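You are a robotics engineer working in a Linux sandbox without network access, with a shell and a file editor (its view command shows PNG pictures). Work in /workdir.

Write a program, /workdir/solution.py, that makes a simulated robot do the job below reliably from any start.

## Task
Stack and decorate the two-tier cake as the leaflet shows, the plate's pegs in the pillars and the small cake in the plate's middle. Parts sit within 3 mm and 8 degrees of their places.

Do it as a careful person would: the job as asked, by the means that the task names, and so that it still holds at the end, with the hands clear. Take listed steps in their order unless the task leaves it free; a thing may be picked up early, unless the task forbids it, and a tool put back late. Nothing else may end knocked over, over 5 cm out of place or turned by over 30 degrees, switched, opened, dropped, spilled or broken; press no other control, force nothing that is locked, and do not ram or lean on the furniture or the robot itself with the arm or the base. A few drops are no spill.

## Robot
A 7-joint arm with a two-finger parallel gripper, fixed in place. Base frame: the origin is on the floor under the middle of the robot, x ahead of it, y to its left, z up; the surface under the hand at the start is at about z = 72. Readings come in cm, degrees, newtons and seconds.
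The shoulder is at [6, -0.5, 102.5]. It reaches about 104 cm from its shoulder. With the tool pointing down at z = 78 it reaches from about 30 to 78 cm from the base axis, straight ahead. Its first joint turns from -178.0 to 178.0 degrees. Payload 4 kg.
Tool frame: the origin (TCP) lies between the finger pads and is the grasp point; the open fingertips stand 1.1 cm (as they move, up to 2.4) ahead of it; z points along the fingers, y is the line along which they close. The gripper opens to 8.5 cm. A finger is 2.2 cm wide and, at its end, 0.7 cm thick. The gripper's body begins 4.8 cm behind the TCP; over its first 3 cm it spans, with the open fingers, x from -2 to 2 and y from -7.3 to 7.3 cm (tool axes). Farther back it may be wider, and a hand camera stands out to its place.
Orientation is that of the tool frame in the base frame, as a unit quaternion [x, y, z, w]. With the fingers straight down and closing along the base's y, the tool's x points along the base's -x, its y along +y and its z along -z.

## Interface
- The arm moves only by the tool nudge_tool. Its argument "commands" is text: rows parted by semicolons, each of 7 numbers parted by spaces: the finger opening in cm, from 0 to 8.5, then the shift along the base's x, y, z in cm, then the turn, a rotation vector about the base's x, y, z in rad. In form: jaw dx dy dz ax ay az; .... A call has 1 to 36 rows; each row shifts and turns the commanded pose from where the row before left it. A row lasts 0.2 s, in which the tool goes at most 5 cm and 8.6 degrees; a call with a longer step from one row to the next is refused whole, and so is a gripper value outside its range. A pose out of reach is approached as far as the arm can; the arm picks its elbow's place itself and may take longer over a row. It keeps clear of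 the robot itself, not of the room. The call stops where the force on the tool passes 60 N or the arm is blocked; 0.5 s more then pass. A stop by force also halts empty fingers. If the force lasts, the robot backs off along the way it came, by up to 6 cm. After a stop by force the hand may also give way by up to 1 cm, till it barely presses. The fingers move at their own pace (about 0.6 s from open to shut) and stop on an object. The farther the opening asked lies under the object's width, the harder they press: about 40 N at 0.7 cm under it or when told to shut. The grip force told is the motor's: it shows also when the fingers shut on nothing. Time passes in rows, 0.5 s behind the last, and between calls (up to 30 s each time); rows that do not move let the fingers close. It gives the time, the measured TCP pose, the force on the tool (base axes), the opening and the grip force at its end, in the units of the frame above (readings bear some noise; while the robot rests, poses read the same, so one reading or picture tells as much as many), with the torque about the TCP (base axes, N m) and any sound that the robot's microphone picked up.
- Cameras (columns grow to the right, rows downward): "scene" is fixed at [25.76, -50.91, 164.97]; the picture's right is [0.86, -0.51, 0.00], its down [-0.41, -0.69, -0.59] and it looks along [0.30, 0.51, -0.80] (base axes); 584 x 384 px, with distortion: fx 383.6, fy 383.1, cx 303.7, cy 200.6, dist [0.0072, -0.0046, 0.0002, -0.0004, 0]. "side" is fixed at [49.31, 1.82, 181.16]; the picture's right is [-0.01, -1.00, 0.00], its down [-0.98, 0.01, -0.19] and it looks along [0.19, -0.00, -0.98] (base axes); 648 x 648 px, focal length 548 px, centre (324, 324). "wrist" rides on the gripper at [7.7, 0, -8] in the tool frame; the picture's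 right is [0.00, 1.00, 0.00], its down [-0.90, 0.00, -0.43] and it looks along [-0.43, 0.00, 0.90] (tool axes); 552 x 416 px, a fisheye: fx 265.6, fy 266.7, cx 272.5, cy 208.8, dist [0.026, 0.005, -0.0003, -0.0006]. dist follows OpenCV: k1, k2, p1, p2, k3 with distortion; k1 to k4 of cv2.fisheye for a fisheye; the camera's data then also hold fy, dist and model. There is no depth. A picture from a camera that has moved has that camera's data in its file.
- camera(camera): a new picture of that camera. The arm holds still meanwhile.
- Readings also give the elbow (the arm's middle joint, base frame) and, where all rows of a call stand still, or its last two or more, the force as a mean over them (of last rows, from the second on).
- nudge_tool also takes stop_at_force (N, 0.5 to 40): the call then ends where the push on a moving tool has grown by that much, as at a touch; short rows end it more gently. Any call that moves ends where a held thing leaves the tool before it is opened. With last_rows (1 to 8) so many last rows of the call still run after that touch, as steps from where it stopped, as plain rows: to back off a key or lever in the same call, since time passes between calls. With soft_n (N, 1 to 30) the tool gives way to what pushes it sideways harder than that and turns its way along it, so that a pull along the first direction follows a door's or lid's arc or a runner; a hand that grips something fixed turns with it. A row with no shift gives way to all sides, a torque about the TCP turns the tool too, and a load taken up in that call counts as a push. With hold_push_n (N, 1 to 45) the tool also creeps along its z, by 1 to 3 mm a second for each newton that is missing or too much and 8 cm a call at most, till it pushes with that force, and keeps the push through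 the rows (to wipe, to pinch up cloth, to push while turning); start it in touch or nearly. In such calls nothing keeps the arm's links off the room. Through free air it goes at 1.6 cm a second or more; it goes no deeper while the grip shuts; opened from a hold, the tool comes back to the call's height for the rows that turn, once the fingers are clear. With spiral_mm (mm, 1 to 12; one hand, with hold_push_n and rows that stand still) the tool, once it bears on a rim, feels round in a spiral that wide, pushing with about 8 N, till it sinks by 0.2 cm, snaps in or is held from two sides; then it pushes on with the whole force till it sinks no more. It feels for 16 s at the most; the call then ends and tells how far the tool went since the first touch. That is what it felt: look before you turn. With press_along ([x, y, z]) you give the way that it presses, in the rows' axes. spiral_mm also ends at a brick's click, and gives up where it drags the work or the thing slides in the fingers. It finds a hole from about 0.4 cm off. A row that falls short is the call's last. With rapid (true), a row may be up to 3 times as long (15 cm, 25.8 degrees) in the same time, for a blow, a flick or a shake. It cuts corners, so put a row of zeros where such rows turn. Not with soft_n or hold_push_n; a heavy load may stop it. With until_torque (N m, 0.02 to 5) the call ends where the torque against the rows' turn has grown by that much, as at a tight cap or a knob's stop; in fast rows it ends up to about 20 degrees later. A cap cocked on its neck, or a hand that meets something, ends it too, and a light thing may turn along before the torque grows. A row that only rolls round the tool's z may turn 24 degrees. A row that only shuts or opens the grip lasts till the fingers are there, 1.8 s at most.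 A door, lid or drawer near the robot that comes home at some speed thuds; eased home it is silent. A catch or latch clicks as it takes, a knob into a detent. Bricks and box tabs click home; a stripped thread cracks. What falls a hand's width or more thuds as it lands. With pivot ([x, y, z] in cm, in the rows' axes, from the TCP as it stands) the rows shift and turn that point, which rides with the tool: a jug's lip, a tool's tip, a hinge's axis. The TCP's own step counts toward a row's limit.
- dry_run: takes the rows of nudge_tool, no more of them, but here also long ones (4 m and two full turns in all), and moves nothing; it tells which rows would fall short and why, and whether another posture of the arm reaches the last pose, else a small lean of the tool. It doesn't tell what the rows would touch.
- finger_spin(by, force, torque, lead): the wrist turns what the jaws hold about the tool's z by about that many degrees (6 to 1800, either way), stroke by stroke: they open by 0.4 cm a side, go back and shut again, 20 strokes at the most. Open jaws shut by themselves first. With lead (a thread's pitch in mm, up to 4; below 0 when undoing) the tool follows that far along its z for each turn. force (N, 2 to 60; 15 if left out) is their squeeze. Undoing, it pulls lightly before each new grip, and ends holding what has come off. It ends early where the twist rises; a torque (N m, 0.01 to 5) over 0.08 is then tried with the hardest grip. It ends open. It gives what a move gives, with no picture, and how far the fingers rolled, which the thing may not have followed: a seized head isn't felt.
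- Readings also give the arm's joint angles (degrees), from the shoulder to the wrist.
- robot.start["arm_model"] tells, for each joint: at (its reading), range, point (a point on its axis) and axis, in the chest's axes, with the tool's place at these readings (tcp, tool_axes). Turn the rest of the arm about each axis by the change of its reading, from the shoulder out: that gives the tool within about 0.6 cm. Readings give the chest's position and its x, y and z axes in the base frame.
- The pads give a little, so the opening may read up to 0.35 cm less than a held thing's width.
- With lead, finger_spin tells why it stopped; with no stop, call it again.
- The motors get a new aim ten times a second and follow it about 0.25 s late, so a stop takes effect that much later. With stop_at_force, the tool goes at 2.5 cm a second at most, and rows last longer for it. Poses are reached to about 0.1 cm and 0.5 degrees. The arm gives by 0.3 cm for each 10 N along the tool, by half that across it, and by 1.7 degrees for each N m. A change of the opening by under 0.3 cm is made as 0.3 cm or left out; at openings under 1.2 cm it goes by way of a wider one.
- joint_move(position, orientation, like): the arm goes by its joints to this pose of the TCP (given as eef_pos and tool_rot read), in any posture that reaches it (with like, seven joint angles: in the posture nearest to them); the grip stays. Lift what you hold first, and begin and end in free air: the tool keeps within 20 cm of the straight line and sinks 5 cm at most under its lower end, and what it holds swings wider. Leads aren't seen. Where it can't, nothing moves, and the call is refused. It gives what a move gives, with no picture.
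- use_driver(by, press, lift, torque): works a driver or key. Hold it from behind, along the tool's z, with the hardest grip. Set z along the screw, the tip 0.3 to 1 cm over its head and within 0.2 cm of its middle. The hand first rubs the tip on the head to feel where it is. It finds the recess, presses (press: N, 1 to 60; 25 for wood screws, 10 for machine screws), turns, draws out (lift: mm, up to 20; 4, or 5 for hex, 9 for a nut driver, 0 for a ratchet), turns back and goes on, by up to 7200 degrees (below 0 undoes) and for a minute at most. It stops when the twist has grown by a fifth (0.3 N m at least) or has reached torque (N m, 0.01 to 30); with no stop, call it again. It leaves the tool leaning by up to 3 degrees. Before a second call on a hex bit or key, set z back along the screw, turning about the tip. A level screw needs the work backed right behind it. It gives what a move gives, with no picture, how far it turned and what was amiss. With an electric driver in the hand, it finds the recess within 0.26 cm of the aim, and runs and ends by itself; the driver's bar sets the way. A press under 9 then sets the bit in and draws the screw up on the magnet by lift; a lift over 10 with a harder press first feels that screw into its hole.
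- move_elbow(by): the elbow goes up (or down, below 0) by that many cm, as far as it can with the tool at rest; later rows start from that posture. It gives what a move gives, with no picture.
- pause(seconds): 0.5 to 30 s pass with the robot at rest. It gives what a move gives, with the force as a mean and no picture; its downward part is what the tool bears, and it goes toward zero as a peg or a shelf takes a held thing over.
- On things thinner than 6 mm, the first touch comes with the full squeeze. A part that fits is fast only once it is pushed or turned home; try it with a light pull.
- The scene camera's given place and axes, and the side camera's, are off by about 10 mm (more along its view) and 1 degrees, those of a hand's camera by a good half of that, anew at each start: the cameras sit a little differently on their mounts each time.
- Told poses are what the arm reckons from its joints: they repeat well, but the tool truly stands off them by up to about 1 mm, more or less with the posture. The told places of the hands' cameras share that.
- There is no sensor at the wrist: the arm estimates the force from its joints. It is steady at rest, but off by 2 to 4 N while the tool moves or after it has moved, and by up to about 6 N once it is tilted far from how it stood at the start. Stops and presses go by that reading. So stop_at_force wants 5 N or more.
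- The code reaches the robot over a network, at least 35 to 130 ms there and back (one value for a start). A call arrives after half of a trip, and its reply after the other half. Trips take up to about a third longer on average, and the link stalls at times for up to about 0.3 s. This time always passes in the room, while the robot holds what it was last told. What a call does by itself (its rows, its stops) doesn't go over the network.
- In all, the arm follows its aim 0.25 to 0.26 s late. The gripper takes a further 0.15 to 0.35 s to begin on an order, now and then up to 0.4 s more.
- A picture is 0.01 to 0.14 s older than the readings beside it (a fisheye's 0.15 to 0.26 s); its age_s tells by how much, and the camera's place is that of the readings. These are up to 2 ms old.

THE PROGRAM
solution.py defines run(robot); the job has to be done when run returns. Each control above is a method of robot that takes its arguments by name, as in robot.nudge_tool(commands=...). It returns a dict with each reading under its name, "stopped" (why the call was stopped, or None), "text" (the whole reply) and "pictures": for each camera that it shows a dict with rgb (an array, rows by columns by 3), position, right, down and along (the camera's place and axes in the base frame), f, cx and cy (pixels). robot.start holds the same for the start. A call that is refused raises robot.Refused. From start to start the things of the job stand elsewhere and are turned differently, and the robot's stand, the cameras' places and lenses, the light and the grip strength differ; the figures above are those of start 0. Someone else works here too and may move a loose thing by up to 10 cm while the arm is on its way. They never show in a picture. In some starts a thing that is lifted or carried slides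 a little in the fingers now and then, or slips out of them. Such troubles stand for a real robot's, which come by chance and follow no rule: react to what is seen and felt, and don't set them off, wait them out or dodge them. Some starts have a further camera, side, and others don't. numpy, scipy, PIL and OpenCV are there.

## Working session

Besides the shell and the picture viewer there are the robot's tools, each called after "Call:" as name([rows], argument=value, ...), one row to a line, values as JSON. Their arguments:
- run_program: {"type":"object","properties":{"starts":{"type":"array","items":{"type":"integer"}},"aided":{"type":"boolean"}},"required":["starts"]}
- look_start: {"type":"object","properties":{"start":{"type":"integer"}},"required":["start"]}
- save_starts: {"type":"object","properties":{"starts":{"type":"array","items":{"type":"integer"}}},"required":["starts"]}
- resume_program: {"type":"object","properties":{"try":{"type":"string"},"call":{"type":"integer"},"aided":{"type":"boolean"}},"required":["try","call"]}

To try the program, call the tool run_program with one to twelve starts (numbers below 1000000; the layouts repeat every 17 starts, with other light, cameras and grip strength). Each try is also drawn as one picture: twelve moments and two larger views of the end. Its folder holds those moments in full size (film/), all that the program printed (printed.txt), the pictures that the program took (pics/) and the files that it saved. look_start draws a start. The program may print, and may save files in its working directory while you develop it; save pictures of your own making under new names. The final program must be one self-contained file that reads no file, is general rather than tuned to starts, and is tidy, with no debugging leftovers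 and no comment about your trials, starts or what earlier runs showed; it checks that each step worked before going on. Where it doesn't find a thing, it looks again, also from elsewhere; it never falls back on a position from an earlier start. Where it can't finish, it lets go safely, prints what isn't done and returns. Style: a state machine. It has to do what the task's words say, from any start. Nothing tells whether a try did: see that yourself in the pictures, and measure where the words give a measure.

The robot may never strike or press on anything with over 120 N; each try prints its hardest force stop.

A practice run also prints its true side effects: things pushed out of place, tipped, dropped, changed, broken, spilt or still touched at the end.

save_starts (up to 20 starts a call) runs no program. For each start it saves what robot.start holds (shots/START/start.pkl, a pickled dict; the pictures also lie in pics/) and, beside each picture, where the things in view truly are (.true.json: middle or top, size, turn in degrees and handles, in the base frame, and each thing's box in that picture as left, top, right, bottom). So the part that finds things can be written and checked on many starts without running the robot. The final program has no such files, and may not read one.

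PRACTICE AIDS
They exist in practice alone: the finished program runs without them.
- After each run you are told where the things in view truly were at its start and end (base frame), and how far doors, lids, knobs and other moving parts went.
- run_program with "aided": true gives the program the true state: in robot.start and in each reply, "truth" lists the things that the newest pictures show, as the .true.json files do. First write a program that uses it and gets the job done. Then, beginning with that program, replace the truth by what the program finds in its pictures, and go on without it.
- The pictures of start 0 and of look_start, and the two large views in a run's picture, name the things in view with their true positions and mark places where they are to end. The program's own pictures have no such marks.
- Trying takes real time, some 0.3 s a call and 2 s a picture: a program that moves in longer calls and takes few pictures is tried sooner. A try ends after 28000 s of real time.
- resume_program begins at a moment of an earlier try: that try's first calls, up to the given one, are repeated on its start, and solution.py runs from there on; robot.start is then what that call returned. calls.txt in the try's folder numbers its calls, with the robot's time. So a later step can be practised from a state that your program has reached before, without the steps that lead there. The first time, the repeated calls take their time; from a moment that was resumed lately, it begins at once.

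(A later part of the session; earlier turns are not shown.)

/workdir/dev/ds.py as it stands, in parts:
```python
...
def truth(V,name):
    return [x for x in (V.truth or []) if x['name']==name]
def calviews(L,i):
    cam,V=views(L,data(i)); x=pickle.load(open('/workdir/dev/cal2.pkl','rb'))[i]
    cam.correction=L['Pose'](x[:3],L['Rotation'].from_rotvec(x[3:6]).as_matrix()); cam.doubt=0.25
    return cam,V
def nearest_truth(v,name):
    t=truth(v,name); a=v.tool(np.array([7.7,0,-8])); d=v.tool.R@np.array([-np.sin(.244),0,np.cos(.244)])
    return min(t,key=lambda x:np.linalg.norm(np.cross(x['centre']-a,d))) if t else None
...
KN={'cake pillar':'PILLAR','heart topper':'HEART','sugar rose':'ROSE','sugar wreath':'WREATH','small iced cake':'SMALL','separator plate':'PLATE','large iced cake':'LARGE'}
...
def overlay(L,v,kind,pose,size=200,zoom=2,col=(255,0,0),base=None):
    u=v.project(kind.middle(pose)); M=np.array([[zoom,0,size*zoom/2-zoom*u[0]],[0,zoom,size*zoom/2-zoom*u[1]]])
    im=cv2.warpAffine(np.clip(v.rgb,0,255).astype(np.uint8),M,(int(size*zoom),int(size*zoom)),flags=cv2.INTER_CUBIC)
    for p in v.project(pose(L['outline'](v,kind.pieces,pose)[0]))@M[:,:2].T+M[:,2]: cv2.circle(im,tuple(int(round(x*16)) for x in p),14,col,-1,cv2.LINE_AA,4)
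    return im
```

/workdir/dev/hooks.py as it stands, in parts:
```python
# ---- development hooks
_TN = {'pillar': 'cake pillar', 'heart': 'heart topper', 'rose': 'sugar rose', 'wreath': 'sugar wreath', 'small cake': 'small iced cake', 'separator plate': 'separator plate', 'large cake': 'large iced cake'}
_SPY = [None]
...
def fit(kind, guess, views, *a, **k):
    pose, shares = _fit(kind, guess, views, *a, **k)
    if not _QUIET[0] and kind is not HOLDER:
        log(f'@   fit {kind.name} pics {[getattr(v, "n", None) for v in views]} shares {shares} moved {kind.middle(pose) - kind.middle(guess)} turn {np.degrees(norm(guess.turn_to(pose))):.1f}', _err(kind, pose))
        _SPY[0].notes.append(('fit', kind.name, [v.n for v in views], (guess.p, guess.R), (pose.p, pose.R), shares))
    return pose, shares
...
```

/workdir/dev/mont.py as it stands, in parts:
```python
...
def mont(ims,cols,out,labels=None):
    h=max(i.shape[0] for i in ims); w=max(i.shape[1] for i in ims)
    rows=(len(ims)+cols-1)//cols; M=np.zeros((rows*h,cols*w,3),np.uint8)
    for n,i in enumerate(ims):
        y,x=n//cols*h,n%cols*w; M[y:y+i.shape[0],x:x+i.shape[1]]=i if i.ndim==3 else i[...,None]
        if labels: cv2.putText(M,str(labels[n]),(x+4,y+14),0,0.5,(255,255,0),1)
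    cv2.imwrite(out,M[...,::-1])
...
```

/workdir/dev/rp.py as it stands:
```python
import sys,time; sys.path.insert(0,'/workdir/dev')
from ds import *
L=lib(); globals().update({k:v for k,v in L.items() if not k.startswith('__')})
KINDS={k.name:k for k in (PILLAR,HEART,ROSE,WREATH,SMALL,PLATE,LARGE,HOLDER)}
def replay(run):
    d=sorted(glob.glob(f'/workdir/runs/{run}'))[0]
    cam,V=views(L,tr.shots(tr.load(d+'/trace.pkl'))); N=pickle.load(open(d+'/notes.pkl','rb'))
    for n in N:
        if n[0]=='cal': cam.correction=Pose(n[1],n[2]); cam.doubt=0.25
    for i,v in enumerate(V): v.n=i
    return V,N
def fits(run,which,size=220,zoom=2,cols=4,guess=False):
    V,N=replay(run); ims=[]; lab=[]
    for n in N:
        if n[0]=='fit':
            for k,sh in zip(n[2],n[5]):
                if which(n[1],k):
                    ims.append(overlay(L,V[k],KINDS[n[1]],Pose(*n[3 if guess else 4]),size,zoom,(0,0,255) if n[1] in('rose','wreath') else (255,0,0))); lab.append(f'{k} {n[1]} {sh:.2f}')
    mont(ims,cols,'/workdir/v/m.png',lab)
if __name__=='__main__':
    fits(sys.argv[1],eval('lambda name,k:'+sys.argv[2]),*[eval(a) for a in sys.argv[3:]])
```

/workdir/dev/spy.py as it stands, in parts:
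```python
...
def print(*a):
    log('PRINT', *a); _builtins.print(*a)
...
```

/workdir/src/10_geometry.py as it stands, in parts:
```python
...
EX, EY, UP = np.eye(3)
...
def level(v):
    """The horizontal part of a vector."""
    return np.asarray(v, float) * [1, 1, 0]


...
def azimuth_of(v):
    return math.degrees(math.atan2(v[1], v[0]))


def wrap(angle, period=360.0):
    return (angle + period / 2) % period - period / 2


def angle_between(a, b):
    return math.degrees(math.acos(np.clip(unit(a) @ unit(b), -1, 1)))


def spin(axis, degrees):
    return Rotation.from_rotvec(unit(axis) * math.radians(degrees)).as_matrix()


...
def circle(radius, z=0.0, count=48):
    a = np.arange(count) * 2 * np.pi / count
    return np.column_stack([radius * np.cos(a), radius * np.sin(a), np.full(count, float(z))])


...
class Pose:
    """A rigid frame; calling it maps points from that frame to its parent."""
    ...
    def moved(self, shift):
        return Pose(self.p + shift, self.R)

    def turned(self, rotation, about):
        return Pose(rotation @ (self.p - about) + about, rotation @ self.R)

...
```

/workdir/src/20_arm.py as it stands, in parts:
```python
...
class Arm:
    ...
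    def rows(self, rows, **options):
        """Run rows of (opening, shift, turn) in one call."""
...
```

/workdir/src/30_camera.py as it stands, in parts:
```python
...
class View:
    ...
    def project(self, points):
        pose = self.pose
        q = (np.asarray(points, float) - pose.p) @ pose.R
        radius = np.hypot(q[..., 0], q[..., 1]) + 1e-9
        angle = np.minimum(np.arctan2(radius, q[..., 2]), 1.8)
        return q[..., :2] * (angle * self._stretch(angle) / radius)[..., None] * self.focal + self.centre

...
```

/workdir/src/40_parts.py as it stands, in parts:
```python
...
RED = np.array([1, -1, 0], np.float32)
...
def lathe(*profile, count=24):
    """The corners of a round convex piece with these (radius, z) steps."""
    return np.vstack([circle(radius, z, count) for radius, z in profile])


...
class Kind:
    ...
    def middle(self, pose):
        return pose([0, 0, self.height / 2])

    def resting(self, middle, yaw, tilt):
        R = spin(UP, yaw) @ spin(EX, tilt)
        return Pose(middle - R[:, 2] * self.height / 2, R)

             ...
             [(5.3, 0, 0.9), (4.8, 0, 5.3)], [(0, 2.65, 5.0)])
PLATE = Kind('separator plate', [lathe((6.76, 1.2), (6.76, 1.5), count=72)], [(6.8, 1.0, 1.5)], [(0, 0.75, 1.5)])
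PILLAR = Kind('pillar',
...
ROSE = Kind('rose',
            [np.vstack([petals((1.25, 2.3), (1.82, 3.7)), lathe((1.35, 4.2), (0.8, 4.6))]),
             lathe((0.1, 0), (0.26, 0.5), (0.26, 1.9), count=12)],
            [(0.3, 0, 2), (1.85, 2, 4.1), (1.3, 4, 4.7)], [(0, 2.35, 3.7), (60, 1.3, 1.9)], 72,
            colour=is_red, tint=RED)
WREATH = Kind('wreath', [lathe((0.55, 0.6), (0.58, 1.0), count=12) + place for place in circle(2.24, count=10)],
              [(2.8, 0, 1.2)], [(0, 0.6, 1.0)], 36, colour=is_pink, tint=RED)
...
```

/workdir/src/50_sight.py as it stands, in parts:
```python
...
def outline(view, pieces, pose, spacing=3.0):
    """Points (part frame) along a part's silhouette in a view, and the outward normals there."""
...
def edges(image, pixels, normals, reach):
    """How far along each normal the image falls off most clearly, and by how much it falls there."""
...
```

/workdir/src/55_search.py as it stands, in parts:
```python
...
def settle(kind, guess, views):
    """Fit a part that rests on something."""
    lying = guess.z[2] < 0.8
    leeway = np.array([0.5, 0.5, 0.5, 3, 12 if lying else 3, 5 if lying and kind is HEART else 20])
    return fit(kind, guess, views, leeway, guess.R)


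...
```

View /workdir/v/m.png

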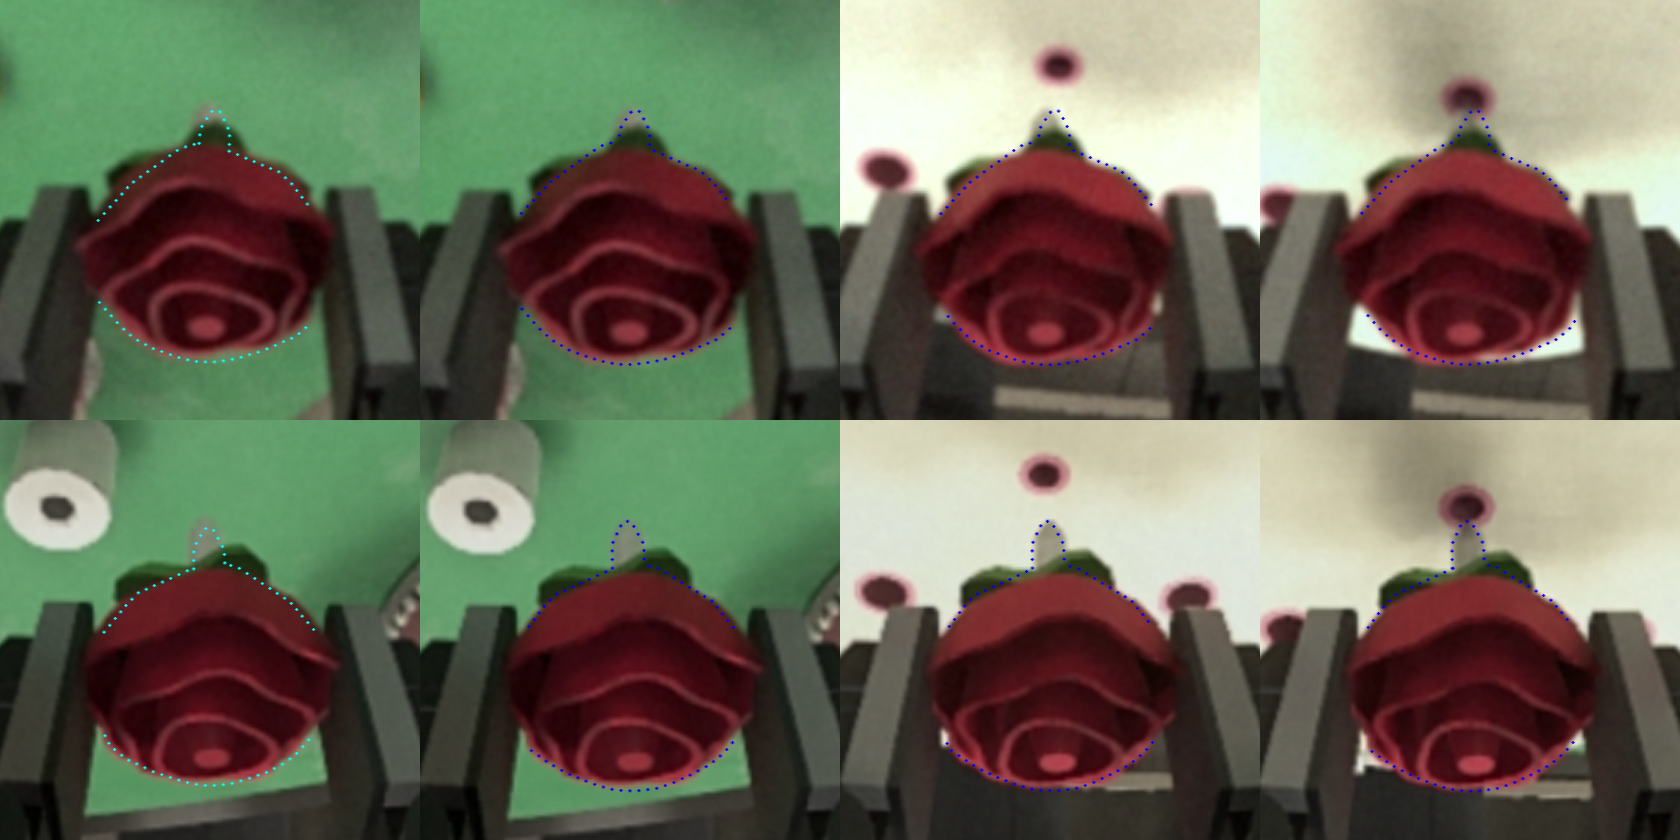

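```bash
cd /workdir && cat > dev/t_shape.py <<'E'
from rp import *
from scipy.optimize import minimize
def rose(x):
    def pet(r,z,b,ph,count=30):
        c=circle(r,z,count); return c+level(c)*(b*np.cos(5*np.arctan2(c[:,1],c[:,0])-ph))[:,None]
    return [np.vstack([pet(x[0],2.3,x[7],0),pet(x[9],3.0,x[10],0),pet(x[1],x[2],x[8],0),lathe((x[3],x[4]),(x[5],x[6]))]),lathe((0.1,0),(0.26,0.5),(0.26,1.9),count=12)]
x0=np.array([1.25,1.82,3.7,1.35,4.2,0.8,4.6,.07,.07,1.6,.07])
I=[]
for i in range(17):
    cam,V=calviews(L,i); vs=[v for v in V if v.name=='sugar rose']
    if len(vs)<2: continue
    t=nearest_truth(vs[0],'sugar rose')
    if t['tilt']>2 or nearest_truth(vs[1],'sugar rose')['centre']!=t['centre']: continue
    c=np.array(t['centre'])+[0,0,.04]
    p,sh=max((fit(ROSE,ROSE.resting(c,y,0),vs,np.array([.1,.1,.3,.01,.01,20])) for y in(0,18,36,54)),key=lambda r:r[1].mean())
    print(i,sh,ROSE.middle(p)-c,'yaw diff %.0f'%wrap(azimuth_of(p.x)-t['yaw'],72)); I.append([vs,ROSE.resting(c,azimuth_of(p.x),0)])
for r in ('026_start4','027_start3','027_start4'):
    V,N=replay(r); n=[n for n in N if n[0]=='fit'][-1]; v=V[n[2][0]]; t=truth(v,'sugar rose')[0]
    I.append([[v],ROSE.resting(np.array(t['centre']),azimuth_of(Pose(*n[4]).x),0)])
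    n=[n for n in N if n[0]=='fit' and n[1]=='rose'][-2]; t=truth(V[n[2][0]],'sugar rose')[0]
    I.append([[V[k] for k in n[2]],ROSE.resting(np.array(t['centre'])+[0,0,.04],azimuth_of(Pose(*n[4]).x),0)])
x=x0.copy()
for it in range(5):
    ROSE.pieces=rose(x); rows=[]; rhs=[]
    for e in I:
        p=fit(ROSE,e[1],e[0],np.array([.01,.01,.001,.001,.001,20]))[0]
        for v in e[0]:
            P,Nn=outline(v,ROSE.pieces[:1],p); u=v.project(p(P)); off,f=edges(v.rgb@RED,u,Nn,5 if it<2 else 3)
            sup=lambda xx:(v.project(p(rose(xx)[0]))@Nn.T).max(0)
            s0=sup(x); J=np.column_stack([(sup(x+.01*d)-s0)/.01 for d in np.eye(len(x))]); w=np.sqrt(np.clip(f/15-.4,0,1)/(1+(off/1.5)**2))
            rows.append(J*w[:,None]); rhs.append(off*w)
    A=np.vstack(rows); b=np.concatenate(rhs); x+=np.linalg.solve(A.T@A+300*np.eye(len(x)),A.T@b-300*(x-x0)); print(x,b.std())
ROSE.pieces=rose(x); ims=[]
for vs,g in I:
    p,sh=settle(ROSE,g,vs); print(sh,ROSE.middle(p)-ROSE.middle(g),'%.1f'%angle_between(p.z,UP)); ims.append(overlay(L,vs[-1],ROSE,p,130,2,(0,255,255)))
mont(ims[-12:],6,'v/m.png')
E
python3 dev/t_shape.py
```

```text
0 [0.8  0.74] [ 0.04 -0.04  0.17] yaw diff -4
1 [0.85 0.68] [0.05 0.07 0.12] yaw diff -4
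2 [0.81 0.78] [ 0.   -0.08  0.38] yaw diff -2
3 [0.69 0.83] [ 0.06 -0.07  0.1 ] yaw diff -4
4 [0.84 0.84] [ 0.06 -0.09  0.21] yaw diff -3
5 [0.94 0.8 ] [-0.16 -0.04  0.23] yaw diff -2
6 [0.84 0.9 ] [ 0.01 -0.01  0.22] yaw diff -3
7 [0.85 0.89] [0.04 0.04 0.24] yaw diff -4
8 [0.81 0.81] [ 0.04 -0.03  0.16] yaw diff -3
9 [0.86 0.82] [0.   0.05 0.28] yaw diff -3
10 [0.82 0.93] [ 0.01 -0.03  0.14] yaw diff -2
11 [0.82 0.89] [0.05 0.05 0.19] yaw diff -2
12 [0.83 0.85] [0.   0.02 0.19] yaw diff -2
13 [0.78 0.87] [ 0.06 -0.05  0.15] yaw diff -3
14 [0.82 0.8 ] [-0.07  0.    0.16] yaw diff -5
15 [0.82 0.72] [ 0.01 -0.04  0.25] yaw diff -3
16 [0.86 0.89] [0.01 0.14 0.2 ] yaw diff -2
[1.28 1.79 3.79 1.3  4.27 0.87 4.71 0.03 0.13 1.64 0.02] 0.716725031968292
[1.27 1.77 3.81 1.39 4.24 0.93 4.7  0.02 0.16 1.62 0.01] 0.7033225349806426
[1.27 1.75 3.82 1.42 4.22 0.95 4.7  0.02 0.18 1.61 0.01] 0.6603490625243631
[1.27 1.74 3.83 1.42 4.22 0.96 4.71 0.01 0.19 1.6  0.01] 0.6570600217232913
[1.27 1.74 3.83 1.43 4.23 0.97 4.71 0.01 0.2  1.59 0.01] 0.6548289925757776
[1. 1.] [ 0.03 -0.01 -0.02] 1.0
[1. 1.] [ 0.01  0.08 -0.07] 1.1
[1.   0.97] [ 0.01 -0.06  0.2 ] 1.0
[1.   0.97] [ 0.03 -0.11 -0.1 ] 0.5
[1.   0.99] [ 0.06 -0.09  0.03] 0.9
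[1.   0.93] [-0.13 -0.02  0.03] 0.5
[1.   0.99] [-0.01 -0.05  0.04] 0.9
[1.   0.95] [0.03 0.06 0.06] 1.0
[1.   0.95] [ 0.03 -0.01 -0.01] 1.0
[0.97 0.99] [0.01 0.04 0.09] 1.2
[1.   0.98] [-0.01 -0.   -0.03] 0.5
[1.   0.98] [0.05 0.09 0.  ] 0.1
[1.   0.96] [-0.01  0.04  0.01] 0.6
[1.   0.99] [ 0.04 -0.05 -0.04] 0.6
[1.   0.99] [-0.1   0.02 -0.04] 0.2
[1.   0.94] [-0.03 -0.03  0.06] 1.6
[1. 1.] [0.   0.13 0.03] 0.9
[0.98] [ 0.02 -0.03  0.02] 0.9
[1.   0.97 1.  ] [ 0.08 -0.05  0.07] 1.4
[0.7] [-0.11 -0.15 -0.05] 1.0
[1. 1. 1.] [-0.06 -0.04  0.02] 0.7
[0.67] [-0.11  0.02 -0.01] 0.6
[1.   0.97 0.97] [ 0.04 -0.04  0.07] 0.5
```

View /workdir/v/m.png

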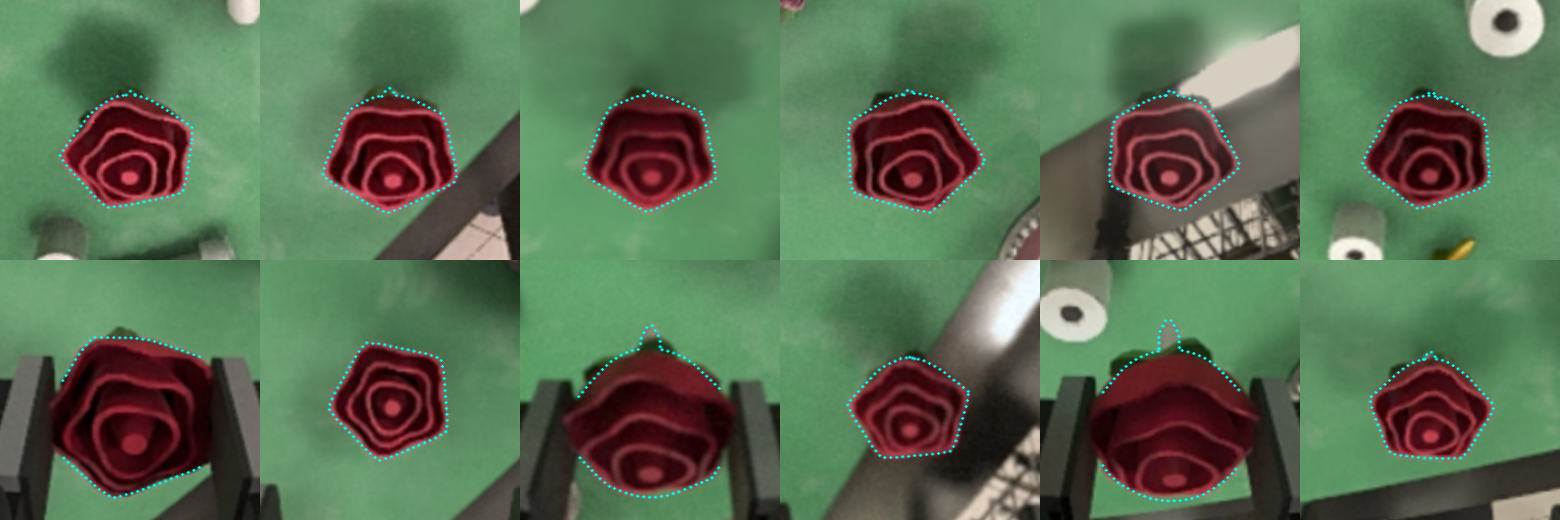

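```bash
cd /workdir && cat > dev/t_shape.py <<'E'
from rp import *
def hh(side,x):
    rim=np.vstack([circle(x[0],count=24)[:,:2]+(x[1],x[2]),[(0,x[3])]]); return np.array([(side*a,y,z) for a,z in rim for y in(-x[4],x[4])])
SH={'cake pillar':(lambda x:[lathe((x[0],x[9]),(x[1],x[2]),(x[1],2)),lathe((x[3],x[10]),(x[3],x[4]),(x[5],2.8)),lathe((x[5],2),(x[5],8)),lathe((x[6],x[7]),(x[6],x[8]))],[.3,.5,.35,1.15,2.5,.88,1.15,6.8,8,0,2],74.15),
 'heart topper':(lambda x:[lathe((x[5],x[10]),(x[6],x[11]),(x[6],4.2),count=12),lathe((x[7],x[8]),(x[7],x[9])),hh(1,x),hh(-1,x)],[1.05,1.05,6.25,3.85,.25,.08,.24,.8,2,2.35,0,.5],73.7),
 'sugar wreath':(lambda x:[lathe((x[0],x[1]),(x[2],x[3]),count=12)+p for p in circle(x[4],count=10)],[.55,.6,.58,1.,2.24],73.6),
 'separator plate':(lambda x:[lathe((x[0],x[1]),(x[0],x[2]),count=72)],[6.76,1.2,1.5],73.75),
 'small iced cake':(lambda x:[lathe((x[0],0),(x[0],x[1]),count=48),lathe((x[2],0),(x[2],x[3]),(x[4],x[5]),count=48)],[5.25,.3,4.78,4.9,4.4,5.3],75.65)}
ims=[]
for name,(shape,x0,z) in SH.items():
    K=L[KN[name]]; x0=np.array(x0,float); I=[]
    for i in range(17):
        cam,V=calviews(L,i); vs=[v for v in V if v.name==name]
        for a,b in zip(vs[::2],vs[1::2]):
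            t=nearest_truth(a,name)
            if nearest_truth(b,name)['centre']!=t['centre'] or abs(t['centre'][2]-z)>.08 or abs(t['tilt']-K.rests[0][0])>1: continue
            c=np.array([*t['centre'][:2],z]); ys=(0,180) if t['tilt']>45 else (0,12,24) if K is WREATH else (0,)
            p,sh=max((settle(K,K.resting(c,t['yaw']+y,K.rests[0][0]),[a,b]) for y in ys),key=lambda r:r[1].mean())
            if sh.mean()>.6:
                m=K.middle(p); p=p.turned(spin(np.cross(UP,p.z),K.rests[0][0]-angle_between(p.z,UP)),m).moved(c-m); I.append([[a,b],p])
    x=x0.copy()
    def report():
        R=[settle(K,g,vs) for vs,g in I]; E=np.array([K.middle(p)-K.middle(g) for (p,_),(_,g) in zip(R,I)]); A=np.array([(K.middle(p)-K.middle(g))@g.z for (p,_),(_,g) in zip(R,I)])
        print(name,len(I),'share %.2f'%np.mean([s for _,s in R]),'mean',E.mean(0),'std',E.std(0),'axial %.2f'%A.mean(),'tilt %.1f'%np.mean([angle_between(p.z,UP) for p,_ in R])); return R
    report()
    for it in range(3):
        K.pieces=shape(x); rows=[]; rhs=[]; D=[shape(x+.01*d) for d in np.eye(len(x))]
        for e in I:
            p=fit(K,e[1],e[0],np.array([.005,.005,.0001,.0001,.0001,2]))[0]
            for v in e[0]:
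                P,Nn=outline(v,K.pieces,p); u=v.project(p(P)); off,f=edges(v.rgb@K.tint,u,Nn,3)
                S=np.array([(v.project(p(pc))@Nn.T).max(0) for pc in K.pieces]); own=np.abs(S-(u*Nn).sum(1)).argmin(0); ix=np.arange(len(u))
                J=np.column_stack([(np.array([(v.project(p(pc))@Nn.T).max(0) for pc in d])-S)[own,ix]/.01 for d in D]); w=np.sqrt(np.clip(f/15-.4,0,1)/(1+(off/1.)**2))
                rows.append(J*w[:,None]); rhs.append(off*w)
        A=np.vstack(rows); b=np.concatenate(rhs); x+=np.linalg.solve(A.T@A+1000*np.eye(len(x)),A.T@b-1000*(x-x0))
    print(x0,'\n',x,b.std()); K.pieces=shape(x); R=report()
    for k in (0,3,6): ims.append(overlay(L,I[k][0][1],K,R[k][0],*((100,3) if K.size<7 else (150,2) if K.size<9 else (240,1.25)),(0,0,255)))
mont(ims,6,'v/m.png')
E
python3 dev/t_shape.py
```

```text
cake pillar 59 share 0.92 mean [0.   0.   0.06] std [0.05 0.06 0.05] axial -0.00 tilt 90.7
[0.3  0.5  0.35 1.15 2.5  0.88 1.15 6.8  8.   0.   2.  ] 
 [0.3  0.5  0.35 1.14 2.46 0.86 1.15 6.86 8.01 0.   1.99] 0.529866869891609
cake pillar 59 share 0.92 mean [0.   0.   0.05] std [0.05 0.06 0.05] axial -0.01 tilt 90.8
heart topper 15 share 0.90 mean [-0.   -0.01  0.11] std [0.05 0.07 0.06] axial 0.01 tilt 94.3
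[1.05 1.05 6.25 3.85 0.25 0.08 0.24 0.8  2.   2.35 0.   0.5 ] 
 [1.03 1.05 6.29 3.85 0.32 0.1  0.22 0.74 1.98 2.32 0.02 0.5 ] 0.5926484723315872
heart topper 15 share 0.90 mean [-0.  -0.   0.1] std [0.05 0.07 0.05] axial -0.00 tilt 95.2
sugar wreath 17 share 0.95 mean [-0.01 -0.01  0.08] std [0.07 0.06 0.05] axial 0.08 tilt 2.0
[0.55 0.6  0.58 1.   2.24] 
 [0.54 0.8  0.59 1.03 2.21] 0.6041073475100054
sugar wreath 17 share 0.99 mean [-0.01 -0.01  0.01] std [0.06 0.06 0.05] axial 0.01 tilt 0.4
separator plate 17 share 0.94 mean [0.01 0.   0.07] std [0.06 0.05 0.06] axial 0.07 tilt 0.3
[6.76 1.2  1.5 ] 
 [6.79 1.25 1.51] 0.5192346883024681
separator plate 17 share 0.95 mean [-0.   -0.    0.01] std [0.05 0.04 0.06] axial 0.01 tilt 0.3
small iced cake 16 share 0.94 mean [ 0.    0.02 -0.02] std [0.05 0.07 0.05] axial -0.02 tilt 1.3
[5.25 0.3  4.78 4.9  4.4  5.3 ] 
 [5.26 0.42 4.77 4.89 4.44 5.31] 0.5197807034947471
small iced cake 16 share 0.95 mean [0.01 0.01 0.  ] std [0.05 0.07 0.05] axial 0.00 tilt 1.0
```

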